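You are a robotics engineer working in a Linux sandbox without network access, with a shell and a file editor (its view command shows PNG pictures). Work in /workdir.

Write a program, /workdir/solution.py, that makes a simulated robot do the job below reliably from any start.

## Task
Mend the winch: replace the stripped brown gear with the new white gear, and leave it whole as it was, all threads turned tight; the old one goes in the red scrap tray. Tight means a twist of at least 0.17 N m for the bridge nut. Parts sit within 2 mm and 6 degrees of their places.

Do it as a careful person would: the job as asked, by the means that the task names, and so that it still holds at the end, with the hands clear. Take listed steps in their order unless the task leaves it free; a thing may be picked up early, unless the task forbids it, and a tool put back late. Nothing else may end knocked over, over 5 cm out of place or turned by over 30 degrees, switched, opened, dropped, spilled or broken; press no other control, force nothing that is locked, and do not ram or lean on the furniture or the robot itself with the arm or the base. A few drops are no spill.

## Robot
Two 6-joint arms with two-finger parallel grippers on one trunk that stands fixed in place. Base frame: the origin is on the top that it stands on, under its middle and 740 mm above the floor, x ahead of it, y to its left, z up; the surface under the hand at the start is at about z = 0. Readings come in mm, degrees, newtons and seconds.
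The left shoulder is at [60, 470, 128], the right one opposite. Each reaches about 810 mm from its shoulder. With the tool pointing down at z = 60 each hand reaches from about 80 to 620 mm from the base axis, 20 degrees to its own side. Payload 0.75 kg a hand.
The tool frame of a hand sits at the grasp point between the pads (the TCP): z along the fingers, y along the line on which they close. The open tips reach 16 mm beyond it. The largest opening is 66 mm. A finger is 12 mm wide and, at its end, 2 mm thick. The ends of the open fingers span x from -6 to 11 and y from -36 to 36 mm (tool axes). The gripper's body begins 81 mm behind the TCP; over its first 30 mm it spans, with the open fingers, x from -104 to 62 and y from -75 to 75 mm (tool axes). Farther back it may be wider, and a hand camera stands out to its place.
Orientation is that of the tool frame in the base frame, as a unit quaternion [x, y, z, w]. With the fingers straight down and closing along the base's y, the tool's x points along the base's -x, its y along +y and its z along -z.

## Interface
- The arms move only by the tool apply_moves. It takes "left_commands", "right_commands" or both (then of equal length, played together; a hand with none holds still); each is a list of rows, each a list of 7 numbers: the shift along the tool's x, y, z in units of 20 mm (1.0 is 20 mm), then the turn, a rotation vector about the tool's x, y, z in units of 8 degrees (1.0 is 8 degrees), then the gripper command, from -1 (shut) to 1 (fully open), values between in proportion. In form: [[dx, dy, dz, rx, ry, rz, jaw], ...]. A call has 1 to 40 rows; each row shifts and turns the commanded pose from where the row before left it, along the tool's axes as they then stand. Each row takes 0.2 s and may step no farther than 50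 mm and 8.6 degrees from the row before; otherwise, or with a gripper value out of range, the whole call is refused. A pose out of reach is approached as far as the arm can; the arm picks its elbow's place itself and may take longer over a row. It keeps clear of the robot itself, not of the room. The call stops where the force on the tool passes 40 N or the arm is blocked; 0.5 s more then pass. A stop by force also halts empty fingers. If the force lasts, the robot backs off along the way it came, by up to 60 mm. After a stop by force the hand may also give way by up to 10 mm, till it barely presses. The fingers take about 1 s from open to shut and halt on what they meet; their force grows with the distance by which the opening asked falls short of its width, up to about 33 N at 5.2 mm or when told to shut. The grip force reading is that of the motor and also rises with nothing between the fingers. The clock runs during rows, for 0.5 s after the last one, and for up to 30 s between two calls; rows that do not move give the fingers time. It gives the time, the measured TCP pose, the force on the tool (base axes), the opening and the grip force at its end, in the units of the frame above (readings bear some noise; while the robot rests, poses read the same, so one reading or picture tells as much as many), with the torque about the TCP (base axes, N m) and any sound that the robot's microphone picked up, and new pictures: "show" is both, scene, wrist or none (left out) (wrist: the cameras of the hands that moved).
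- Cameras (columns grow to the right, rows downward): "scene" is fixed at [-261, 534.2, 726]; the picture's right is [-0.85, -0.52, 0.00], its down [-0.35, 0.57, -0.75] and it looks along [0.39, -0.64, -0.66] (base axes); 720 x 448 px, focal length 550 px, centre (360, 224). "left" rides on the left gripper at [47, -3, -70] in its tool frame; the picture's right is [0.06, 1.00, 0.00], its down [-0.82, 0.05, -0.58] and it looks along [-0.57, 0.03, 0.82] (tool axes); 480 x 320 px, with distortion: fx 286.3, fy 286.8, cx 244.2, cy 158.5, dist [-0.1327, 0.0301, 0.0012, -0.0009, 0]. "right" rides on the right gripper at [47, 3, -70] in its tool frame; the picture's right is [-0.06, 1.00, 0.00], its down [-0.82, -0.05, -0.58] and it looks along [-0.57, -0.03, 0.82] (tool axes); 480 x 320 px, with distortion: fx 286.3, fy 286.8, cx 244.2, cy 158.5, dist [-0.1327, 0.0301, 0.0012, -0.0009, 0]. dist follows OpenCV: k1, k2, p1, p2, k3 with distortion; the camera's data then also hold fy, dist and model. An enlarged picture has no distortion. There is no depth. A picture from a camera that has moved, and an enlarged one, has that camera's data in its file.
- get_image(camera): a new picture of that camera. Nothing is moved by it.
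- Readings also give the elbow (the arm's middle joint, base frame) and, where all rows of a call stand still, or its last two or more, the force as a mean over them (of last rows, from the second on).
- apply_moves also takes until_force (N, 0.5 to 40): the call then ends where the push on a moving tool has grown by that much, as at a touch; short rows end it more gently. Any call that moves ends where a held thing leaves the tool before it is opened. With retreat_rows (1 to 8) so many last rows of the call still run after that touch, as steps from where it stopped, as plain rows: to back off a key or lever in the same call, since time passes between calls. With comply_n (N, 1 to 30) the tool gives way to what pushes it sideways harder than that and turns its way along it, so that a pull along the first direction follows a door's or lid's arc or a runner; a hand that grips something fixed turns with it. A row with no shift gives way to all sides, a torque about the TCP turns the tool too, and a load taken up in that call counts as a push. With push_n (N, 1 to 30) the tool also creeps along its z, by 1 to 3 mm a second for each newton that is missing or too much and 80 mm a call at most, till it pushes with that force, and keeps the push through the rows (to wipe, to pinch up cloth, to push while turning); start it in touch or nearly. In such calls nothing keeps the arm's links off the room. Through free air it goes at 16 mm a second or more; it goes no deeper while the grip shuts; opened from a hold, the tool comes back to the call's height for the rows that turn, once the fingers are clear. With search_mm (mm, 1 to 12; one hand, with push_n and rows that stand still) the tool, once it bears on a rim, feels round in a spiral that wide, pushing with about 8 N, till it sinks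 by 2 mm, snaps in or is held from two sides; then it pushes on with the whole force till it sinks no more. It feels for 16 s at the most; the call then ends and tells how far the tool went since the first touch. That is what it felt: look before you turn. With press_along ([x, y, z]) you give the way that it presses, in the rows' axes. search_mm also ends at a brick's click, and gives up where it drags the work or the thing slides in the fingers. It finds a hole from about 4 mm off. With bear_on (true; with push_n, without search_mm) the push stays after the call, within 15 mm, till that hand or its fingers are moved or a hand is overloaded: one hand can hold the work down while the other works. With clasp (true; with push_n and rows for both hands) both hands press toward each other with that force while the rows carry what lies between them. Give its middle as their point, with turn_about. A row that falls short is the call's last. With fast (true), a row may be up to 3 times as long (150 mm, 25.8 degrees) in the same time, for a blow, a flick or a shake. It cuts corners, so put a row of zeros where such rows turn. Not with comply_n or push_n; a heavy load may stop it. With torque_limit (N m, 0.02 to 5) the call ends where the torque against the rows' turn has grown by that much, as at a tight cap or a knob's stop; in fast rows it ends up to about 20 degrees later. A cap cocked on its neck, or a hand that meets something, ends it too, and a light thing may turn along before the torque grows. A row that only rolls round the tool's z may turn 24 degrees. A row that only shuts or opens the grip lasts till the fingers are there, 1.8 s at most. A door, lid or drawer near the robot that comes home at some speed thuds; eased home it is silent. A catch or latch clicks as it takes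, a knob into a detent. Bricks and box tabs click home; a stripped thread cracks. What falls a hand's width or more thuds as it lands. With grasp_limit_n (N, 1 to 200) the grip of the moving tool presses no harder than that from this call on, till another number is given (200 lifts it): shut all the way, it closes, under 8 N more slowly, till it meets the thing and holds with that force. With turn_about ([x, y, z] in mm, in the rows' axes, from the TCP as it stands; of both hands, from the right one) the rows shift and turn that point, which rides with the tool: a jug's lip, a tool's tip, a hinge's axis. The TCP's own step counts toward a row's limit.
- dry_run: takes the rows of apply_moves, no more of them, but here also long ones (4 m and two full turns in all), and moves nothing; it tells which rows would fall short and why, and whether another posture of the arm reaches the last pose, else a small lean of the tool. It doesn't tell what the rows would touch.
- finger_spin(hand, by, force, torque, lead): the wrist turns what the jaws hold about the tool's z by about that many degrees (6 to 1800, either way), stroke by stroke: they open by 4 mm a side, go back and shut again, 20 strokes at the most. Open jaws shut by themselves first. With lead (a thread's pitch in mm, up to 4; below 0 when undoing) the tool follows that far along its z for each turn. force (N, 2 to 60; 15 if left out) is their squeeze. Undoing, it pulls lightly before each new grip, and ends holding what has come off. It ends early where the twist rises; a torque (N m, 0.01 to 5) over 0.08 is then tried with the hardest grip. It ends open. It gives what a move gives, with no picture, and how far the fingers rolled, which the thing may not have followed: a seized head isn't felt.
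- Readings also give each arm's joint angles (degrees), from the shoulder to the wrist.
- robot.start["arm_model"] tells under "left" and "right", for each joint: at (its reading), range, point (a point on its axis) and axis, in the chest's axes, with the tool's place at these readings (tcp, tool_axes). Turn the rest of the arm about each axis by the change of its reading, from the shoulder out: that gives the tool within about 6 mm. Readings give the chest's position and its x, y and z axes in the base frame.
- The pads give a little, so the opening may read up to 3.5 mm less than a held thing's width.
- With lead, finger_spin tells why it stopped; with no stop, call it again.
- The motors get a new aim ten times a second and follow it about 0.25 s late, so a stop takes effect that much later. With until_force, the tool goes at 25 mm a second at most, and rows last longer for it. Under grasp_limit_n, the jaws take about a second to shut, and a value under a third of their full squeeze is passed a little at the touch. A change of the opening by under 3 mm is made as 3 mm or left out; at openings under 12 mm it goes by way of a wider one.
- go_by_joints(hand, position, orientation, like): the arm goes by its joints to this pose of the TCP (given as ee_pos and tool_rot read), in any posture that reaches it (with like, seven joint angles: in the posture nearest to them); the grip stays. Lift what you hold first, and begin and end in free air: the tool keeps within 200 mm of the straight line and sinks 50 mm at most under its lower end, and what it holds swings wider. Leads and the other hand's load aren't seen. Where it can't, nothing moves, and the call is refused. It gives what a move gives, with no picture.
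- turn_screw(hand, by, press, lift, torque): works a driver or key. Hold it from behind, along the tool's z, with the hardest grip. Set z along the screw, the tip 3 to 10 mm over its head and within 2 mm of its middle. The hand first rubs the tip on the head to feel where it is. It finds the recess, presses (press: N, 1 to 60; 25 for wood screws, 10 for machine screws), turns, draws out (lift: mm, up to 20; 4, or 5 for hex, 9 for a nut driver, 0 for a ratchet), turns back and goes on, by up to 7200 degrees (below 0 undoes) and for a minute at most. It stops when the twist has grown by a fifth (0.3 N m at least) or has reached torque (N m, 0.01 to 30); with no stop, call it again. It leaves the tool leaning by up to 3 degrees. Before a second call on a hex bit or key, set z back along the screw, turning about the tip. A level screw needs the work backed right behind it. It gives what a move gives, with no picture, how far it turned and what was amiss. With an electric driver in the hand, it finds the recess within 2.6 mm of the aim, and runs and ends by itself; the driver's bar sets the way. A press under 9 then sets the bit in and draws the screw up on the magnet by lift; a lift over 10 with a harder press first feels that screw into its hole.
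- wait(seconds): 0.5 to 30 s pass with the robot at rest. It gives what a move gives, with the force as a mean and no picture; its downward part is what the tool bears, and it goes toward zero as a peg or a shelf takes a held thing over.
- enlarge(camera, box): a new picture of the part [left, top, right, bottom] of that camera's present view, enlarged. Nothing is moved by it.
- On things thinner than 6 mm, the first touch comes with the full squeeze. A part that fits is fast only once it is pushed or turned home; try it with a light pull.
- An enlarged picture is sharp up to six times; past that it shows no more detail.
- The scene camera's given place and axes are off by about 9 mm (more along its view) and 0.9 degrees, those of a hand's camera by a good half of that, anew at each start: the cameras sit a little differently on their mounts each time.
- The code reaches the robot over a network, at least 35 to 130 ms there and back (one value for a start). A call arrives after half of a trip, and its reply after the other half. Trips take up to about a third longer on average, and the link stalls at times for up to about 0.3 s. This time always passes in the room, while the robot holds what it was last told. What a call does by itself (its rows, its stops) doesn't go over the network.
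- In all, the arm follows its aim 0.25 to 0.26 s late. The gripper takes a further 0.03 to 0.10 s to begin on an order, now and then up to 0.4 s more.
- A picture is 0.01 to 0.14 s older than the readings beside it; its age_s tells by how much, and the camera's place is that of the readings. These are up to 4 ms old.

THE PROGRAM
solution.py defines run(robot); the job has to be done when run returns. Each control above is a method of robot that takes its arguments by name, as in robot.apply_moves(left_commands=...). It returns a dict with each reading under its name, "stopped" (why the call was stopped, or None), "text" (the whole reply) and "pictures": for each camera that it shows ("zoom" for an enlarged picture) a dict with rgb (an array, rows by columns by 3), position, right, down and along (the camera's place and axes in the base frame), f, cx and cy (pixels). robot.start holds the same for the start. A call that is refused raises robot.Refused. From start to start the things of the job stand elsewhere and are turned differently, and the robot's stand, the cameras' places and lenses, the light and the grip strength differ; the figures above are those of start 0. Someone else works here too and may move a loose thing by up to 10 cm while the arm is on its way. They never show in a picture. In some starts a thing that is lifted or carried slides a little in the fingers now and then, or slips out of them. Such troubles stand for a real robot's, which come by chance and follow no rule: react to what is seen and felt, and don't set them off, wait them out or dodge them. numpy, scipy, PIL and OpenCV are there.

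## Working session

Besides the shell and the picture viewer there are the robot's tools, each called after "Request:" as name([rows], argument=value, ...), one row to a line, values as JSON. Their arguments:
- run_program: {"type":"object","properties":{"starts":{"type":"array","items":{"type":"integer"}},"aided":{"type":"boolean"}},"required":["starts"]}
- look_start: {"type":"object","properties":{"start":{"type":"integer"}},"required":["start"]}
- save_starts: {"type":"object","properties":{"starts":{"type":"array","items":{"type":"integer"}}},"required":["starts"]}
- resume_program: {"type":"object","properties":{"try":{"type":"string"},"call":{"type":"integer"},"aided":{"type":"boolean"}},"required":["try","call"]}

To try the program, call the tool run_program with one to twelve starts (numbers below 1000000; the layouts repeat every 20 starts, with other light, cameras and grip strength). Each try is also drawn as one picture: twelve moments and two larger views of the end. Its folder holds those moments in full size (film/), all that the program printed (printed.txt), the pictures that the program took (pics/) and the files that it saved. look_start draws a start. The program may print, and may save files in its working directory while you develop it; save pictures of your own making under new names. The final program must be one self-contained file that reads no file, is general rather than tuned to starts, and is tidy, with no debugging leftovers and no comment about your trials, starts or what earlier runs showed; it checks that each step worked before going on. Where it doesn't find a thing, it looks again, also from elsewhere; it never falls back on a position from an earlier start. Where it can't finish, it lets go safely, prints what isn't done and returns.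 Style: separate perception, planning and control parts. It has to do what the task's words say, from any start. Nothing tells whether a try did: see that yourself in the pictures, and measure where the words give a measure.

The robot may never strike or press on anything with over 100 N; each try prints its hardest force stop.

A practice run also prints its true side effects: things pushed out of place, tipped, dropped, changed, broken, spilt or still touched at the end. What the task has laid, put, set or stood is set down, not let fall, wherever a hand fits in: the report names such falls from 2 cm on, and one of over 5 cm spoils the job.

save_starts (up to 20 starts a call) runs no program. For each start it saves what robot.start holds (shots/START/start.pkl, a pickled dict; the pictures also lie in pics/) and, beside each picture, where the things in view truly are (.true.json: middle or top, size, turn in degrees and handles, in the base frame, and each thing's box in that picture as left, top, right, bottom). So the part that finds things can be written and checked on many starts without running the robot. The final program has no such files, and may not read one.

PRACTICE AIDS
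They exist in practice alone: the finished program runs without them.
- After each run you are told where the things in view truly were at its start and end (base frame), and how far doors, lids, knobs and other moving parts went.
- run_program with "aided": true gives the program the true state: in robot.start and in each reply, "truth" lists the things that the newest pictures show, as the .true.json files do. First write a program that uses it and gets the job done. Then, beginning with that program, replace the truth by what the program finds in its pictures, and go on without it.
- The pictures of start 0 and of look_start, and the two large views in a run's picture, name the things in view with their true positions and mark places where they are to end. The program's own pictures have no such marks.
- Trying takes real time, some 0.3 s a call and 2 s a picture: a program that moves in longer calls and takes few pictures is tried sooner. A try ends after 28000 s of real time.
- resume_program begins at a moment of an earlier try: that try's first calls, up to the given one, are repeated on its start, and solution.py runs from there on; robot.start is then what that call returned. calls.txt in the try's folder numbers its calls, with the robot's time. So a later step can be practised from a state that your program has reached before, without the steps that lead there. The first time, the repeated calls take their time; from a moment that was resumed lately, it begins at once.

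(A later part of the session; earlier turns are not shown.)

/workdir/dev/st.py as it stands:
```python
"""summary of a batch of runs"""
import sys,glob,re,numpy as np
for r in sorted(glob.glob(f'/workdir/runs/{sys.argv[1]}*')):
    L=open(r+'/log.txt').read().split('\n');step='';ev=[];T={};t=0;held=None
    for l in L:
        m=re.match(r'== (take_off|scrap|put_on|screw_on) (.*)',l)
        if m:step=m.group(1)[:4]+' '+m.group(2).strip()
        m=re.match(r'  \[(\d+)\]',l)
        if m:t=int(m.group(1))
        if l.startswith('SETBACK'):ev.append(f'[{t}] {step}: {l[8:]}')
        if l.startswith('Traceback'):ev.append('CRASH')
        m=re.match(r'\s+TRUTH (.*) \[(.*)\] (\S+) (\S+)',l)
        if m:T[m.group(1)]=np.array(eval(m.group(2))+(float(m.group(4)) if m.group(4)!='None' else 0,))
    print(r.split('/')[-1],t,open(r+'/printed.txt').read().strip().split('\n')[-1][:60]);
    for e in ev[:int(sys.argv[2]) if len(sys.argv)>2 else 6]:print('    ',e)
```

Request:
run_program(starts=[124,125,126,127,128,129,130,131,132,133,134,135], aided=true)

```text
start 124: the program ran to its end; ended at 1150 s after 496 calls; force stops 0; side effects: none; picture: runs/031_start124/film.png
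truly, at the start (base frame, mm): white gear middle [348.0, -349.0, 20.0], turned 82.0 degrees; green gear middle [285.0, -100.0, 56.0], turned -90.0 degrees; red gear middle [285.0, -140.0, 72.0], turned -90.0 degrees; bearing bridge middle [285.0, -100.0, 76.0], turned -90.0 degrees; winch drum middle [285.0, -140.0, 92.0], turned -90.0 degrees; bridge nut middle [285.0, -14.0, 87.0], turned -90.0 degrees; bridge nut middle [285.0, -186.0, 87.0], turned -90.0 degrees; stripped brown gear middle [285.0, -60.0, 51.0], turned -90.0 degrees; scrap tray top [299.0, 144.0, 4.0], turned -87.0 degrees; red scrap tray middle [299.0, 144.0, 14.0], turned -87.0 degrees; leaflet middle [584.0, -159.0, 133.0], turned -83.0 degrees
truly, at the end (base frame, mm): white gear middle [285.0, -60.0, 51.0], turned 158.0 degrees; green gear middle [285.0, -100.0, 56.0], turned -90.0 degrees; red gear middle [285.0, -140.0, 72.0], turned -91.0 degrees; bearing bridge middle [285.0, -100.0, 76.0], turned -90.0 degrees; winch drum middle [285.0, -141.0, 92.0], turned -90.0 degrees; bridge nut middle [285.0, -14.0, 88.0], turned 129.0 degrees; bridge nut middle [285.0, -186.0, 88.0], turned -113.0 degrees; stripped brown gear middle [302.0, 141.0, 24.0], turned -77.0 degrees; scrap tray top [299.0, 144.0, 4.0], turned -87.0 degrees; red scrap tray middle [299.0, 144.0, 14.0], turned -87.0 degrees
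Setback: the far nut has tipped in the fingers
The winch is mended.

start 125: the program ran to its end; ended at 1174 s after 529 calls; force stops 0; side effects: none; picture: runs/031_start125/film.png
truly, at the start (base frame, mm): white gear middle [441.0, -161.0, 20.0], turned -76.0 degrees; green gear middle [335.0, -50.0, 56.0], turned -90.0 degrees; red gear middle [335.0, -90.0, 72.0], turned -90.0 degrees; bearing bridge middle [335.0, -50.0, 76.0], turned -90.0 degrees; winch drum middle [335.0, -90.0, 92.0], turned -90.0 degrees; bridge nut middle [335.0, 36.0, 87.0], turned -90.0 degrees; bridge nut middle [335.0, -136.0, 87.0], turned -90.0 degrees; stripped brown gear middle [335.0, -10.0, 51.0], turned -90.0 degrees; scrap tray top [396.0, 258.0, 4.0], turned -88.0 degrees; red scrap tray middle [396.0, 258.0, 14.0], turned -88.0 degrees; leaflet middle [625.0, -43.0, 133.0], turned -94.0 degrees
truly, at the end (base frame, mm): white gear middle [335.0, -10.0, 51.0], turned -72.0 degrees; green gear middle [335.0, -50.0, 56.0], turned -98.0 degrees; red gear middle [335.0, -90.0, 72.0], turned -89.0 degrees; bearing bridge middle [335.0, -50.0, 76.0], turned -90.0 degrees; winch drum middle [335.0, -91.0, 92.0], turned -90.0 degrees; bridge nut middle [335.0, 36.0, 88.0], turned 115.0 degrees; bridge nut middle [335.0, -136.0, 88.0], turned -117.0 degrees; stripped brown gear middle [402.0, 255.0, 24.0], turned -80.0 degrees; scrap tray top [396.0, 258.0, 4.0], turned -88.0 degrees; red scrap tray middle [396.0, 258.0, 14.0], turned -88.0 degrees
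Setback: the brown gear is not seen where it should be
The winch is mended.

start 126: the program ran to its end; ended at 817 s after 347 calls; force stops 9, the hardest at 46 N; side effects: none; picture: runs/031_start126/film.png
truly, at the start (base frame, mm): white gear middle [1.0, -214.0, 20.0], turned 123.0 degrees; green gear middle [135.0, -100.0, 56.0], turned -90.0 degrees; red gear middle [135.0, -140.0, 72.0], turned -90.0 degrees; bearing bridge middle [135.0, -100.0, 76.0], turned -90.0 degrees; winch drum middle [135.0, -140.0, 92.0], turned -90.0 degrees; bridge nut middle [135.0, -14.0, 87.0], turned -90.0 degrees; bridge nut middle [135.0, -186.0, 87.0], turned -90.0 degrees; stripped brown gear middle [135.0, -60.0, 51.0], turned -90.0 degrees; scrap tray top [157.0, 195.0, 4.0], turned -122.0 degrees; leaflet middle [401.0, -49.0, 133.0], turned -91.0 degrees; red scrap tray middle [157.0, 195.0, 14.0], turned -122.0 degrees
truly, at the end (base frame, mm): white gear middle [-33.0, -212.0, 20.0], turned 120.0 degrees; green gear middle [135.0, -100.0, 56.0], turned -87.0 degrees; red gear middle [135.0, -140.0, 72.0], turned -93.0 degrees; bearing bridge middle [64.0, -125.0, 4.0], turned -80.0 degrees; winch drum middle [31.0, -139.0, 11.0], turned -31.0 degrees; bridge nut middle [297.0, -506.0, 8.0], turned 171.0 degrees; bridge nut middle [213.0, -295.0, 8.0], turned 169.0 degrees; stripped brown gear middle [135.0, -60.0, 51.0], turned -90.0 degrees; scrap tray top [157.0, 195.0, 4.0], turned -122.0 degrees; red scrap tray middle [157.0, 195.0, 14.0], turned -122.0 degrees
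Setback: the bridge slipped out of the fingers
Setback: the hand does not come to rest on its mark
Setback: the hand does not come to rest on its mark
Setback: the hand does not come to rest on its mark
Setback: the hand does not come to rest on its mark
Setback: the hand does not come to rest on its mark
Setback: the hand does not come to rest on its mark
Setback: the hand does not come to rest on its mark
Setback: the hand does not come to rest on its mark
Setback: the hand does not come to rest on its mark
Setback: the hand does not come to rest on its mark
Setback: the hand does not come to rest on its mark
Stopped: the step with the bridge does not work
Not done: take off the bridge, take off the red gear, take off the green gear, scrap the brown gear, put on the white gear, put on the green gear, put on the red gear, put on the bridge, screw on the near nut, screw on the far nut, put on the drum

start 127: the program ran to its end; ended at 1028 s after 465 calls; force stops 0; side effects: none; picture: runs/031_start127/film.png
truly, at the start (base frame, mm): white gear middle [395.0, -193.0, 20.0], turned -81.0 degrees; green gear middle [285.0, -50.0, 56.0], turned -90.0 degrees; red gear middle [285.0, -90.0, 72.0], turned -90.0 degrees; bearing bridge middle [285.0, -50.0, 76.0], turned -90.0 degrees; winch drum middle [285.0, -90.0, 92.0], turned -90.0 degrees; bridge nut middle [285.0, 36.0, 87.0], turned -90.0 degrees; bridge nut middle [285.0, -136.0, 87.0], turned -90.0 degrees; stripped brown gear middle [285.0, -10.0, 51.0], turned -90.0 degrees; scrap tray top [365.0, 261.0, 4.0], turned -90.0 degrees; red scrap tray middle [365.0, 261.0, 14.0], turned -90.0 degrees; leaflet middle [579.0, 38.0, 133.0], turned -95.0 degrees
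truly, at the end (base frame, mm): white gear middle [285.0, -10.0, 51.0], turned -90.0 degrees; green gear middle [285.0, -50.0, 56.0], turned -90.0 degrees; red gear middle [285.0, -90.0, 72.0], turned -90.0 degrees; bearing bridge middle [285.0, -51.0, 76.0], turned -90.0 degrees; winch drum middle [285.0, -90.0, 92.0], turned -90.0 degrees; bridge nut middle [285.0, 36.0, 88.0], turned 111.0 degrees; bridge nut middle [285.0, -136.0, 87.0], turned -156.0 degrees; stripped brown gear middle [369.0, 258.0, 24.0], turned -29.0 degrees; scrap tray top [365.0, 261.0, 4.0], turned -90.0 degrees; red scrap tray middle [365.0, 261.0, 14.0], turned -90.0 degrees
The winch is mended.

start 128: the program ran to its end; ended at 1112 s after 485 calls; force stops 0; side effects: none; picture: runs/031_start128/film.png
truly, at the start (base frame, mm): white gear middle [351.0, -141.0, 20.0], turned 80.0 degrees; green gear middle [235.0, -100.0, 56.0], turned -90.0 degrees; red gear middle [235.0, -140.0, 72.0], turned -90.0 degrees; bearing bridge middle [235.0, -100.0, 76.0], turned -90.0 degrees; winch drum middle [235.0, -140.0, 92.0], turned -90.0 degrees; bridge nut middle [235.0, -14.0, 87.0], turned -90.0 degrees; bridge nut middle [235.0, -186.0, 87.0], turned -90.0 degrees; stripped brown gear middle [235.0, -60.0, 51.0], turned -90.0 degrees; scrap tray top [231.0, 119.0, 4.0], turned 27.0 degrees; leaflet middle [510.0, -191.0, 133.0], turned -88.0 degrees
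truly, at the end (base frame, mm): white gear middle [235.0, -60.0, 51.0], turned -22.0 degrees; green gear middle [235.0, -100.0, 56.0], turned -91.0 degrees; red gear middle [235.0, -140.0, 72.0], turned -87.0 degrees; bearing bridge middle [235.0, -100.0, 76.0], turned -90.0 degrees; winch drum middle [235.0, -140.0, 92.0], turned -22.0 degrees; bridge nut middle [235.0, -14.0, 88.0], turned 134.0 degrees; bridge nut middle [235.0, -186.0, 88.0], turned 99.0 degrees; stripped brown gear middle [235.0, 117.0, 24.0], turned -85.0 degrees; scrap tray top [231.0, 119.0, 4.0], turned 27.0 degrees; leaflet middle [510.0, -191.0, 133.0], turned -88.0 degrees; red scrap tray middle [231.0, 119.0, 14.0], turned 27.0 degrees
Setback: the drum is not seen where it should be
The winch is mended.

start 129: the program ran to its end; ended at 1163 s after 508 calls; force stops 0; side effects: none; picture: runs/031_start129/film.png
truly, at the start (base frame, mm): white gear middle [302.0, 43.0, 20.0], turned 116.0 degrees; green gear middle [185.0, -50.0, 56.0], turned -90.0 degrees; red gear middle [185.0, -90.0, 72.0], turned -90.0 degrees; bearing bridge middle [185.0, -50.0, 76.0], turned -90.0 degrees; winch drum middle [185.0, -90.0, 92.0], turned -90.0 degrees; bridge nut middle [185.0, 36.0, 87.0], turned -90.0 degrees; bridge nut middle [185.0, -136.0, 87.0], turned -90.0 degrees; stripped brown gear middle [185.0, -10.0, 51.0], turned -90.0 degrees; scrap tray top [96.0, 150.0, 4.0], turned 48.0 degrees; leaflet middle [470.0, -25.0, 133.0], turned -92.0 degrees; red scrap tray middle [96.0, 150.0, 14.0], turned 48.0 degrees
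truly, at the end (base frame, mm): white gear middle [185.0, -10.0, 51.0], turned -158.0 degrees; green gear middle [185.0, -50.0, 56.0], turned -90.0 degrees; red gear middle [185.0, -90.0, 72.0], turned -92.0 degrees; bearing bridge middle [185.0, -50.0, 76.0], turned -90.0 degrees; winch drum middle [185.0, -90.0, 92.0], turned -92.0 degrees; bridge nut middle [185.0, 36.0, 88.0], turned 141.0 degrees; bridge nut middle [185.0, -136.0, 87.0], turned 119.0 degrees; stripped brown gear middle [103.0, 159.0, 24.0], turned -81.0 degrees; scrap tray top [96.0, 150.0, 4.0], turned 48.0 degrees; red scrap tray middle [96.0, 150.0, 14.0], turned 48.0 degrees
Setback: the far nut has tipped in the fingers
Setback: the far nut has tipped in the fingers
The winch is mended.

start 130: the program ran to its end; ended at 1043 s after 463 calls; force stops 0; side effects: none; picture: runs/031_start130/film.png
truly, at the start (base frame, mm): white gear middle [141.0, -173.0, 20.0], turned 2.0 degrees; green gear middle [285.0, -100.0, 56.0], turned -90.0 degrees; red gear middle [285.0, -140.0, 72.0], turned -90.0 degrees; bearing bridge middle [285.0, -100.0, 76.0], turned -90.0 degrees; winch drum middle [285.0, -140.0, 92.0], turned -90.0 degrees; bridge nut middle [285.0, -14.0, 87.0], turned -90.0 degrees; bridge nut middle [285.0, -186.0, 87.0], turned -90.0 degrees; stripped brown gear middle [285.0, -60.0, 51.0], turned -90.0 degrees; scrap tray top [357.0, 138.0, 4.0], turned -77.0 degrees; red scrap tray middle [357.0, 138.0, 14.0], turned -77.0 degrees; leaflet middle [594.0, -33.0, 133.0], turned -86.0 degrees
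truly, at the end (base frame, mm): white gear middle [285.0, -60.0, 51.0], turned 22.0 degrees; green gear middle [285.0, -100.0, 56.0], turned -89.0 degrees; red gear middle [285.0, -140.0, 72.0], turned -90.0 degrees; bearing bridge middle [285.0, -100.0, 76.0], turned -90.0 degrees; winch drum middle [285.0, -140.0, 92.0], turned -90.0 degrees; bridge nut middle [285.0, -14.0, 88.0], turned 115.0 degrees; bridge nut middle [285.0, -186.0, 88.0], turned 142.0 degrees; stripped brown gear middle [361.0, 136.0, 24.0], turned -73.0 degrees; scrap tray top [357.0, 138.0, 4.0], turned -77.0 degrees; red scrap tray middle [357.0, 138.0, 14.0], turned -77.0 degrees
The winch is mended.

start 131: the program ran to its end; ended at 1107 s after 497 calls; force stops 0; side effects: none; picture: runs/031_start131/film.png
truly, at the start (base frame, mm): white gear middle [203.0, -284.0, 20.0], turned -102.0 degrees; green gear middle [235.0, -100.0, 56.0], turned -90.0 degrees; red gear middle [235.0, -140.0, 72.0], turned -90.0 degrees; bearing bridge middle [235.0, -100.0, 76.0], turned -90.0 degrees; winch drum middle [235.0, -140.0, 92.0], turned -90.0 degrees; bridge nut middle [235.0, -14.0, 87.0], turned -90.0 degrees; bridge nut middle [235.0, -186.0, 87.0], turned -90.0 degrees; stripped brown gear middle [235.0, -60.0, 51.0], turned -90.0 degrees; scrap tray top [197.0, 200.0, 4.0], turned -117.0 degrees; red scrap tray middle [197.0, 200.0, 14.0], turned -117.0 degrees; leaflet middle [533.0, -46.0, 133.0], turned -85.0 degrees
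truly, at the end (base frame, mm): white gear middle [235.0, -60.0, 51.0], turned -76.0 degrees; green gear middle [235.0, -100.0, 56.0], turned -93.0 degrees; red gear middle [235.0, -140.0, 72.0], turned -91.0 degrees; bearing bridge middle [235.0, -100.0, 76.0], turned -90.0 degrees; winch drum middle [235.0, -140.0, 92.0], turned -91.0 degrees; bridge nut middle [235.0, -14.0, 88.0], turned 132.0 degrees; bridge nut middle [235.0, -186.0, 88.0], turned -91.0 degrees; stripped brown gear middle [198.0, 197.0, 24.0], turned -86.0 degrees; scrap tray top [197.0, 200.0, 4.0], turned -117.0 degrees; red scrap tray middle [197.0, 200.0, 14.0], turned -117.0 degrees
The winch is mended.

start 132: the program ran to its end; ended at 1098 s after 489 calls; force stops 0; side effects: none; picture: runs/031_start132/film.png
truly, at the start (base frame, mm): white gear middle [265.0, -256.0, 20.0], turned 117.0 degrees; green gear middle [185.0, -100.0, 56.0], turned -90.0 degrees; red gear middle [185.0, -140.0, 72.0], turned -90.0 degrees; bearing bridge middle [185.0, -100.0, 76.0], turned -90.0 degrees; winch drum middle [185.0, -140.0, 92.0], turned -90.0 degrees; bridge nut middle [185.0, -14.0, 87.0], turned -90.0 degrees; bridge nut middle [185.0, -186.0, 87.0], turned -90.0 degrees; stripped brown gear middle [185.0, -60.0, 51.0], turned -90.0 degrees; scrap tray top [208.0, 156.0, 4.0], turned -66.0 degrees; leaflet middle [486.0, -111.0, 133.0], turned -89.0 degrees
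truly, at the end (base frame, mm): white gear middle [185.0, -60.0, 51.0], turned 156.0 degrees; green gear middle [185.0, -100.0, 56.0], turned -90.0 degrees; red gear middle [185.0, -140.0, 72.0], turned -90.0 degrees; bearing bridge middle [185.0, -101.0, 76.0], turned -90.0 degrees; winch drum middle [185.0, -140.0, 92.0], turned -90.0 degrees; bridge nut middle [185.0, -14.0, 88.0], turned 127.0 degrees; bridge nut middle [185.0, -186.0, 88.0], turned 119.0 degrees; stripped brown gear middle [212.0, 150.0, 24.0], turned -85.0 degrees; scrap tray top [208.0, 156.0, 4.0], turned -66.0 degrees; red scrap tray middle [208.0, 156.0, 14.0], turned -66.0 degrees; leaflet middle [486.0, -111.0, 133.0], turned -89.0 degrees
The winch is mended.

start 133: the program ran to its end; ended at 1185 s after 532 calls; force stops 0; side effects: none; picture: runs/031_start133/film.png
truly, at the start (base frame, mm): white gear middle [452.0, -165.0, 20.0], turned -132.0 degrees; green gear middle [335.0, -50.0, 56.0], turned -90.0 degrees; red gear middle [335.0, -90.0, 72.0], turned -90.0 degrees; bearing bridge middle [335.0, -50.0, 76.0], turned -90.0 degrees; winch drum middle [335.0, -90.0, 92.0], turned -90.0 degrees; bridge nut middle [335.0, 36.0, 87.0], turned -90.0 degrees; bridge nut middle [335.0, -136.0, 87.0], turned -90.0 degrees; stripped brown gear middle [335.0, -10.0, 51.0], turned -90.0 degrees; scrap tray top [366.0, 213.0, 4.0], turned -54.0 degrees; red scrap tray middle [366.0, 213.0, 14.0], turned -54.0 degrees; leaflet middle [652.0, -124.0, 133.0], turned -91.0 degrees
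truly, at the end (base frame, mm): white gear middle [335.0, -10.0, 51.0], turned -109.0 degrees; green gear middle [335.0, -50.0, 56.0], turned -94.0 degrees; red gear middle [335.0, -90.0, 72.0], turned -91.0 degrees; bearing bridge middle [335.0, -50.0, 76.0], turned -90.0 degrees; winch drum middle [335.0, -90.0, 92.0], turned -90.0 degrees; bridge nut middle [335.0, 36.0, 88.0], turned 131.0 degrees; bridge nut middle [335.0, -136.0, 88.0], turned 120.0 degrees; stripped brown gear middle [368.0, 212.0, 24.0], turned -77.0 degrees; scrap tray top [366.0, 213.0, 4.0], turned -54.0 degrees; red scrap tray middle [366.0, 213.0, 14.0], turned -54.0 degrees
Setback: the white gear does not go home
Setback: the red gear is not seen where it should be
The winch is mended.

start 134: the program ran to its end; ended at 1112 s after 499 calls; force stops 0; side effects: none; picture: runs/031_start134/film.png
truly, at the start (base frame, mm): white gear middle [271.0, -280.0, 20.0], turned -133.0 degrees; green gear middle [285.0, -50.0, 56.0], turned -90.0 degrees; red gear middle [285.0, -90.0, 72.0], turned -90.0 degrees; bearing bridge middle [285.0, -50.0, 76.0], turned -90.0 degrees; winch drum middle [285.0, -90.0, 92.0], turned -90.0 degrees; bridge nut middle [285.0, 36.0, 87.0], turned -90.0 degrees; bridge nut middle [285.0, -136.0, 87.0], turned -90.0 degrees; stripped brown gear middle [285.0, -10.0, 51.0], turned -90.0 degrees; scrap tray top [348.0, 245.0, 4.0], turned -61.0 degrees; red scrap tray middle [348.0, 245.0, 14.0], turned -61.0 degrees; leaflet middle [575.0, -54.0, 133.0], turned -95.0 degrees
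truly, at the end (base frame, mm): white gear middle [285.0, -10.0, 51.0], turned -76.0 degrees; green gear middle [285.0, -50.0, 56.0], turned -93.0 degrees; red gear middle [285.0, -90.0, 72.0], turned -91.0 degrees; bearing bridge middle [285.0, -50.0, 76.0], turned -90.0 degrees; winch drum middle [285.0, -90.0, 92.0], turned -90.0 degrees; bridge nut middle [285.0, 36.0, 88.0], turned 126.0 degrees; bridge nut middle [285.0, -136.0, 88.0], turned -111.0 degrees; stripped brown gear middle [351.0, 243.0, 24.0], turned -34.0 degrees; scrap tray top [348.0, 245.0, 4.0], turned -61.0 degrees; red scrap tray middle [348.0, 245.0, 14.0], turned -61.0 degrees
The winch is mended.

start 135: the program ran to its end; ended at 1262 s after 590 calls; force stops 0; side effects: none; picture: runs/031_start135/film.png
truly, at the start (base frame, mm): white gear middle [182.0, -267.0, 20.0], turned -52.0 degrees; green gear middle [135.0, -50.0, 56.0], turned -90.0 degrees; red gear middle [135.0, -90.0, 72.0], turned -90.0 degrees; bearing bridge middle [135.0, -50.0, 76.0], turned -90.0 degrees; winch drum middle [135.0, -90.0, 92.0], turned -90.0 degrees; bridge nut middle [135.0, 36.0, 87.0], turned -90.0 degrees; bridge nut middle [135.0, -136.0, 87.0], turned -90.0 degrees; stripped brown gear middle [135.0, -10.0, 51.0], turned -90.0 degrees; scrap tray top [158.0, 204.0, 4.0], turned -89.0 degrees; red scrap tray middle [158.0, 204.0, 14.0], turned -89.0 degrees
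truly, at the end (base frame, mm): white gear middle [135.0, -10.0, 51.0], turned -11.0 degrees; green gear middle [135.0, -50.0, 56.0], turned -90.0 degrees; red gear middle [135.0, -90.0, 72.0], turned -93.0 degrees; bearing bridge middle [135.0, -50.0, 76.0], turned -90.0 degrees; winch drum middle [135.0, -90.0, 92.0], turned -96.0 degrees; bridge nut middle [135.0, 36.0, 88.0], turned -34.0 degrees; bridge nut middle [135.0, -136.0, 88.0], turned 113.0 degrees; stripped brown gear middle [159.0, 204.0, 24.0], turned -48.0 degrees; scrap tray top [158.0, 204.0, 4.0], turned -89.0 degrees; red scrap tray middle [158.0, 204.0, 14.0], turned -89.0 degrees
Setback: the brown gear does not come to stand where it should
Setback: the white gear is not seen where it should be
The winch is mended.
```

View /workdir/runs/031_start126/film.png

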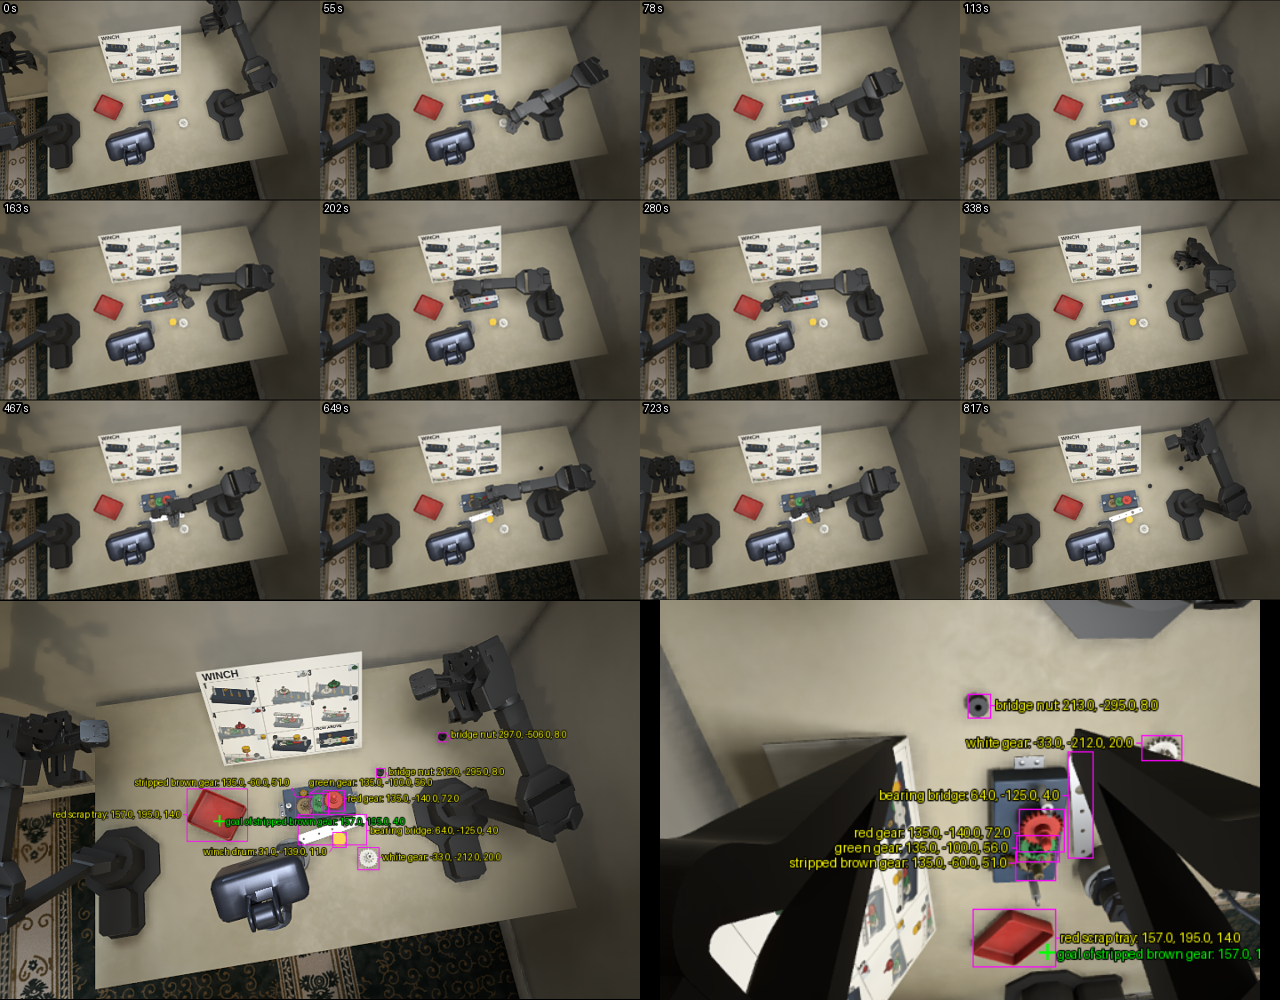

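```bash
cd /workdir; grep -E "   rest|   grasp|SETBACK|TRUTH (bearing|winch drum|white|bridge nut. \[(2|3)..\.0, -(2|3|4|5))|fallen" runs/031_start126/log.txt | cut -c1-140 | head -50; awk '/SETBACK the bridge slipped/{f=1} f' runs/031_start126/log.txt | grep -vE "fit#|merit" | sed -n 1,48p | cut -c1-210
```

```text
      TRUTH white gear [1.0, -214.0, 20.0] 123.0 0
      TRUTH bearing bridge [135.0, -100.0, 76.0] -90.0 0
      TRUTH winch drum [135.0, -140.0, 92.0] -90.0 0
   fallen white gear 3 1.22 [   6.7 -206.7   -1. ] [ -1.   1. 100.] 0.6
   grasp drum [88.9  0.   0. ] [0 0 8] 38 0.2
      TRUTH winch drum [136.0, -140.0, 92.0] -90.0 2
      TRUTH winch drum [135.0, -140.0, 115.0] -90.0 2
   rest drum 1 [  20. -149.] -1 [97.1  0.2]
      TRUTH winch drum [17.0, -157.0, 62.0] -82.0 1
      TRUTH winch drum [14.0, -156.0, 25.0] -82.0 1
      TRUTH winch drum [15.0, -156.0, 11.0] -82.0 1
      TRUTH winch drum [15.0, -156.0, 11.0] -83.0 0
   rest far nut 1 [ 218. -290.] -1 [93.7  1.2]
      TRUTH bridge nut1 [214.0, -294.0, 65.0] 169.0 1
      TRUTH bridge nut1 [213.0, -295.0, 26.0] 169.0 1
      TRUTH bridge nut1 [213.0, -295.0, 8.0] 169.0 1
      TRUTH bridge nut1 [213.0, -295.0, 8.0] 169.0 0
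   rest near nut 1 [ 299. -506.] -1 [-23.6   0.6]
      TRUTH bridge nut0 [299.0, -508.0, 67.0] 171.0 2
      TRUTH bridge nut0 [298.0, -506.0, 26.0] 171.0 2
      TRUTH bridge nut0 [298.0, -506.0, 8.0] 171.0 2
      TRUTH bridge nut0 [297.0, -506.0, 8.0] 171.0 0
   grasp bridge [88.9  0.   0. ] [0.  0.  1.5] 30 0.2
      TRUTH bearing bridge [135.0, -100.0, 108.0] -90.0 0
   rest bridge 1 [  62. -230.] -1 [-91.1   0.2]
      TRUTH white gear [-33.0, -212.0, 20.0] 120.0 0
      TRUTH bearing bridge [46.0, -128.0, 4.0] -91.0 0
      TRUTH winch drum [6.0, -163.0, 11.0] -58.0 0
SETBACK the bridge slipped out of the fingers
   fallen bridge 1 1.24 [  53.9 -121.5    0.7] [  5.   0. 100.] 3.0
   grasp bridge [87.7  0.   0. ] [  0.  -30.    1.5] 30 19.8
      TRUTH winch drum [6.0, -162.0, 11.0] -57.0 1
      TRUTH winch drum [7.0, -161.0, 11.0] -56.0 1
      TRUTH winch drum [7.0, -162.0, 11.0] -57.0 0
      TRUTH winch drum [7.0, -161.0, 11.0] -57.0 0
      TRUTH winch drum [7.0, -161.0, 11.0] -56.0 0
      TRUTH winch drum [7.0, -162.0, 11.0] -56.0 0
      TRUTH winch drum [8.0, -162.0, 11.0] -56.0 0
      TRUTH winch drum [8.0, -161.0, 11.0] -55.0 0
SETBACK the hand does not come to rest on its mark
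      TRUTH winch drum [9.0, -161.0, 11.0] -55.0 0
   fallen bridge 1 1.24 [  54.4 -121.7    1.2] [  0.   1. 100.] 0.5
   grasp bridge [87.7  0.   0. ] [  0.  -30.    1.5] 30 19.1
      TRUTH winch drum [10.0, -161.0, 11.0] -54.0 1
      TRUTH winch drum [10.0, -161.0, 11.0] -55.0 0
      TRUTH winch drum [11.0, -158.0, 11.0] -54.0 1
      TRUTH winch drum [11.0, -157.0, 11.0] -55.0 1
      TRUTH winch drum [11.0, -157.0, 11.0] -54.0 0
      TRUTH winch drum [12.0, -157.0, 11.0] -54.0 0
SETBACK the hand does not come to rest on its mark
SETBACK the bridge slipped out of the fingers
CHECKPOINT setback170 call 170 real 589s
== back_off
== locate bridge
== inspect bridge 
  [359] r tool [ 100.8 -198.6  153.5] tilt [ 1.1 -0.2] yaw 87.6 lag [-2.   1.7  1.   0.3 -0.2  0. ] F [-0.2  5.9  1.8] M [ 0.12  0.   -0.08] w 66.0 0.0 
   places bridge 1 [(0.95, array([  53., -122.])), (0.83, array([  53., -164.])), (0.72, array([  53., -206.]))]
   places bridge 1 [(0.95, array([  53., -122.])), (0.83, array([  53., -164.])), (0.72, array([  53., -206.]))]
  [364] r tool [  53.3 -161.3  145.4] tilt [-0.1  0.1] yaw 87.5 lag [ 1.8 -2.3 -2.6 -0.  -0.2 -0. ] F [ 2.3 -7.8 -4. ] M [0.12 0.04 0.09] w 66.0 0.1 
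   fallen bridge 1 1.24 [  53.9 -121.5    0.7] [  5.   0. 100.] 3.0
== take_off bridge
   grasp bridge [87.7  0.   0. ] [  0.  -30.    1.5] 30 19.8
== take_hold 
  [372] r tool [  52.4 -159.2  145.5] tilt [-0.1  0.1] yaw 87.5 lag [ 0.9 -0.7 -1.7 -0.  -0.2  0.1] F [ 0.2 -5.8 -0.7] M [0.   0.11 0.05] w 52.0 0.1 
  [374] r tool [  52.6 -160.5  148.6] tilt [-0. -0.] yaw 87.6 lag [ 0.4  2.2 -1.6 -0.1 -0.2 -0.3] F [-1.   9.3  1.7] M [ 0.04 -0.07 -0.08] w 52.0 0.1 
  [377] r tool [  53.4 -155.5   64.6] tilt [-0.   0.1] yaw 87.8 lag [ 1.4 -0.5  5.8  0.8 -0.1 -0.1] F [-1.1  1.6  4.3] M [-0.13 -0.07 -0.11] w 52.0 0.0 
      TRUTH winch drum [6.0, -162.0, 11.0] -57.0 1
  [379] r tool [  49.3 -148.9   36.9] tilt [0.6 0.4] yaw 87.9 lag [-5.1  4.   8.5  1.3  0.4  0.2] F [-3.5 -3.1 15.2] M [-0.23  0.53 -0.13] w 52.2 0.6 
      TRUTH winch drum [7.0, -161.0, 11.0] -56.0 1
  [380] r tool [  50.5 -147.5   36.9] tilt [0.5 0.2] yaw 88.0 lag [-5.3  7.1 12.   1.7  0.4  0.5] F [-3.5  0.  21.2] M [-0.39  0.57  0.03] w 52.2 1.0 
      TRUTH winch drum [7.0, -162.0, 11.0] -57.0 0
  [382] r tool [  50.2 -148.5   37.2] tilt [0.5 0.4] yaw 87.8 lag [-6.2  8.  14.5  2.   0.7  0.4] F [-3.8  1.4 23.4] M [-0.2   0.64  0.04] w 52.2 1.8 
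  [384] r tool [  49.7 -149.    37.4] tilt [0.5 0.1] yaw 87.1 lag [-7.   8.5 16.4  2.1  0.5 -0.2] F [-2.6 -6.1 30.3] M [-0.29  0.99  0.  ] w 52.2 0.5 
      TRUTH winch drum [7.0, -161.0, 11.0] -57.0 0
  [386] r tool [  50.1 -148.5   37.2] tilt [0.7 0.2] yaw 87.6 lag [-7.1  9.5 17.7  2.4  0.6  0.1] F [-1.9 -2.7 32.9] M [-0.32  1.16 -0.02] w 52.2 1.6 
      TRUTH winch drum [7.0, -161.0, 11.0] -56.0 0
  [387] r tool [  50.3 -148.1   37.2] tilt [0.9 0.3] yaw 87.7 lag [-7.5 10.9 19.2  2.9  0.7  0.2] F [-3.9 -1.8 35.5] M [-0.38  1.13 -0.02] w 52.4 1.1 
      TRUTH winch drum [7.0, -162.0, 11.0] -56.0 0
  [389] r tool [  50.5 -148.8   37.1] tilt [0.7 0.4] yaw 87.5 lag [-7.7 11.1 20.4  2.9  0.9 -0. ] F [-3.7 -2.1 35.3] M [-0.29  1.07  0.05] w 52.4 1.5 
      TRUTH winch drum [8.0, -162.0, 11.0] -56.0 0
  [391] r tool [  50.5 -148.5   37.2] tilt [0.7 0.4] yaw 87.7 lag [-8.  12.1 21.7  3.1  1.   0.1] F [ 1.2 -2.   0.3] M [0.08 0.18 0.08] w 52.2 0.6 stopped in row 5 (right hand): the force on the tool passed its
  [393] r tool [  48.8 -147.1   37.2] tilt [0.6 0.1] yaw 87.8 lag [-2.7  4.1  4.8  0.6  0.1  0.1] F [-2.4  2.9  9.9] M [-0.16  0.26 -0.07] w 52.2 0.2  stops so far: 1, the hardest at 42 N
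      TRUTH winch drum [8.0, -161.0, 11.0] -55.0 0
  [394] r tool [  47.4 -149.    37.3] tilt [0.4 0.5] yaw 87.7 lag [-6.5  5.8  9.3  1.   0.5  0.1] F [-2.6 -0.9 17.8] M [-0.24  0.56 -0.08] w 52.2 0.3  stops so far: 1, the hardest at 42 N
SETBACK the hand does not come to rest on its mark
CHECKPOINT setback185 call 185 real 647s
== back_off
      TRUTH winch drum [9.0, -161.0, 11.0] -55.0 0
  [399] r tool [  49.3 -148.5  149.2] tilt [0.6 0.4] yaw 87.4 lag [-1.  -1.2 -5.4 -1.1 -0.1  0.3] F [ 0.6  1.3 -5.4] M [ 0.14 -0.08  0.12] w 52.0 0.1  stops so far: 1, the hardest at 42 N
== locate bridge
== inspect bridge 
  [401] r tool [  51.9 -161.   148.4] tilt [ 0.5 -0.1] yaw 87.4 lag [-2.5  1.9 -1.4  0.1  0.1 -0.2] F [-1.   6.5  0.4] M [ 0.13  0.03 -0.08] w 66.0 0.1  stops so far: 1, the hardest at 42 N
   places bridge 1 [(0.91, array([  56., -122.])), (0.75, array([  53., -164.])), (0.62, array([ 56., -80.]))]
   places bridge 1 [(0.91, array([  56., -122.])), (0.75, array([  53., -164.])), (0.62, array([ 56., -80.]))]
  [405] r tool [  53.4 -162.5  147.8] tilt [ 0.1 -0.2] yaw 87.3 lag [-2.  -1.7 -0.8  0.2 -0.2 -0.3] F [-0.4 -5.  -1.1] M [ 0.11  0.05 -0.12] w 66.0 0.1  stops so far: 1, the hardest at 42 N
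   fallen bridge 1 1.24 [  54.4 -121.7    1.2] [  0.   1. 100.] 0.5
== take_off bridge
   grasp bridge [87.7  0.   0. ] [  0.  -30.    1.5] 30 19.1
```

```bash
cd /workdir; cat dev/plan1.py; python3 dev/st.py 031 | cut -c1-120
```

```text
"""plan all parkings of a run offline"""
import sys;sys.path.insert(0,'/workdir/dev')
from off import *
import time
exec(open('/workdir/src/90_job.py').read())
S0=pickle.load(open(sorted(glob.glob('/workdir/shots/*/start.pkl'))[0],'rb'))
def job_of(cp):
    class R: start=dict(S0)
    R.start.update(cp['start'])
    job=Job(R);job.world.__dict__.update(cp['world'])
    for n,p in cp['parts'].items():
        for k in ('frame','fitted','gripped','in_hand'):setattr(job.world.parts[n],k,p[k])
    for a,(plain,error,held) in zip(job.arms,cp['arms']):
        a.__dict__.update(plain);a.error.__dict__.update(error[0]);a.lag.__dict__.update(error[1])
    return job
def survey_views(run,job):
    V=[]
    for d in pickle.load(open(f'/workdir/runs/{run}/views.pkl','rb')):
        v=View.__new__(View);v.arm=[a for a in job.arms if a.side==d['side']][0];v.picture=picture(Picture,d);v.reading,v.jacobian,v.held,v.classes=d['reading'],d['jacobian'],[],None;V.append(v)
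    return V
def plan(run):
    job=job_of(checkpoint(run,'survey'));w=job.world;w.map_table(survey_views(run,job));out=[];t0=time.time();hard=0
    def pick(p,goal):
        arms=arms_for(job.arms,p.frame,goal) or arms_for(job.arms,p.frame);arm=arms[0];pl=Planner(w,arm,p)
        if p.threaded and p.fitted:
            lo,hi=pl.stroke();g=Grasp(p,lo);out.append(f'stroke{hi-lo:.0f}')
        else:g=pl.grasp(goal)
        c=pl.awkwardness(g.tool(),g.width)
        if c>6:out.append(f'!grasp {p.name} {c:.0f}')
        p.in_hand=inverse(g.tool())@p.frame;p.fitted=False;return arm
    def park(p,arm,arms,near):
        pl=Planner(w,arm,p);r=pl.resting_place(arms,near);y,c=pl.best_yaw(r);p.frame=r
        sp=max(np.linalg.norm(r[:2,3]-a.kinematics.shoulder[:2]) for a in arms)
        if c>6 or len(arms)>1 or sp>470:out.append(f'{"H " if len(arms)>1 else ""}{p.name[:6]}{r[:2,3].round().astype(int).tolist()} s{sp:.0f} c{c:.0f}')
    def fetch(p,goal):
        arm=pick(p,goal)
        if not arms_for([arm],goal):park(p,arm,job.arms,goal);arm=pick(p,goal);assert arms_for([arm],goal)
        return arm
    for n in ("drum", "far nut", "near nut", "bridge", "red gear", "green gear"):
        p=w.parts[n];arm=fetch(p,w.seat(p));park(p,arm,[arm],w.seat(p))
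    snap={n:p.frame for n,p in w.parts.items()}
    im=np.dstack([w.bare*120,np.clip(w.relief(None)*4,0,255),np.clip(3.5*(25-w.tall_gap),0,255)]).astype(np.uint8)[::-1,::-1]
    p=w.parts['brown gear'];arm=fetch(p,w.tray);c=Planner(w,arm,p).best_yaw(shifted(w.tray,4*EZ))[1];p.frame=w.tray
    if c>6:out.append(f'!tray {c:.0f}')
    for n in ("white gear", "green gear", "red gear", "bridge","near nut","far nut","drum"):
        p=w.parts[n];arm=fetch(p,w.seat(p));c=Planner(w,arm,p).best_yaw(w.seat(p),True)[1];p.frame,p.fitted=w.seat(p),True
        if c>6:out.append(f'!seat {n} {c:.0f}')
    return f"{run[-3:]} {w.winch[:2,3].round().astype(int)} {time.time()-t0:.0f}s "+'; '.join(o for o in out if o!='stroke240'),im
if __name__=='__main__':
    from multiprocessing import Pool
    runs=[r.split('/')[-1] for r in sorted(glob.glob('/workdir/runs/026*'))+sorted(glob.glob('/workdir/runs/028*'))][:20]
    R=Pool(2).map(plan,runs)
    for r in R:print(r[0])
    ims=[np.ascontiguousarray(r[1][:-30,40:-40]) for r in R]
    cv2.imwrite('/workdir/pics/m.png',cv2.resize(np.vstack([np.hstack(ims[i:i+4]) for i in range(0,20,4)]),None,fx=.8,fy=.8,interpolation=cv2.INTER_AREA))
031_start124 1150 The winch is mended.
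     [908] scre far nut: the far nut has tipped in the fingers
031_start125 1174 The winch is mended.
     [512] scra brown gear: the brown gear is not seen where it should be
031_start126 817 Not done: take off the bridge, take off the red gear, take o
     [357] take bridge: the bridge slipped out of the fingers
     [394] take bridge: the hand does not come to rest on its mark
     [436] take bridge: the hand does not come to rest on its mark
     [476] take bridge: the hand does not come to rest on its mark
     [516] take bridge: the hand does not come to rest on its mark
     [556] take bridge: the hand does not come to rest on its mark
031_start127 1028 The winch is mended.
031_start128 1112 The winch is mended.
     [1042] put_ drum: the drum is not seen where it should be
031_start129 1163 The winch is mended.
     [858] scre far nut: the far nut has tipped in the fingers
     [920] scre far nut: the far nut has tipped in the fingers
031_start130 1043 The winch is mended.
031_start131 1107 The winch is mended.
031_start132 1098 The winch is mended.
031_start133 1185 The winch is mended.
     [584] put_ white gear: the white gear does not go home
     [705] put_ red gear: the red gear is not seen where it should be
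031_start134 1112 The winch is mended.
031_start135 1262 The winch is mended.
     [503] scra brown gear: the brown gear does not come to stand where it should
     [624] put_ white gear: the white gear is not seen where it should be
```

```bash
cd /workdir; cat > dev/plan2.py <<'E'
import sys;sys.path.insert(0,'/workdir/dev')
from plan1 import *
if __name__=='__main__':
    from multiprocessing import Pool
    runs=[r.split('/')[-1] for a in sys.argv[1:] for r in sorted(glob.glob(f'/workdir/runs/{a}*'))]
    R=Pool(2).map(plan,runs)
    for r in R:print(r[0])
    ims=[np.ascontiguousarray(r[1][:-10,10:-10]) for r in R];ims+=[ims[0]*0]*(-len(ims)%4)
    cv2.imwrite('/workdir/pics/m.png',np.vstack([np.hstack(ims[i:i+4]) for i in range(0,len(ims),4)]))
E
python3 dev/plan2.py 031
```

```text
124 [291 -99] 4s H brown [188, 1] s488 c0
125 [337 -51] 4s H brown [224, 1] s499 c0
126 [143 -95] 4s stroke200
127 [288 -51] 4s 
128 [ 234 -103] 4s H brown [149, 1] s479 c0; !grasp white gear 29
129 [190 -57] 4s 
130 [ 289 -101] 4s H brown [188, 1] s488 c0
131 [ 240 -103] 5s H brown [149, 31] s509 c0
132 [190 -96] 4s 
133 [336 -52] 5s H brown [224, 1] s499 c0
134 [287 -50] 4s 
135 [139 -52] 4s stroke160
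```

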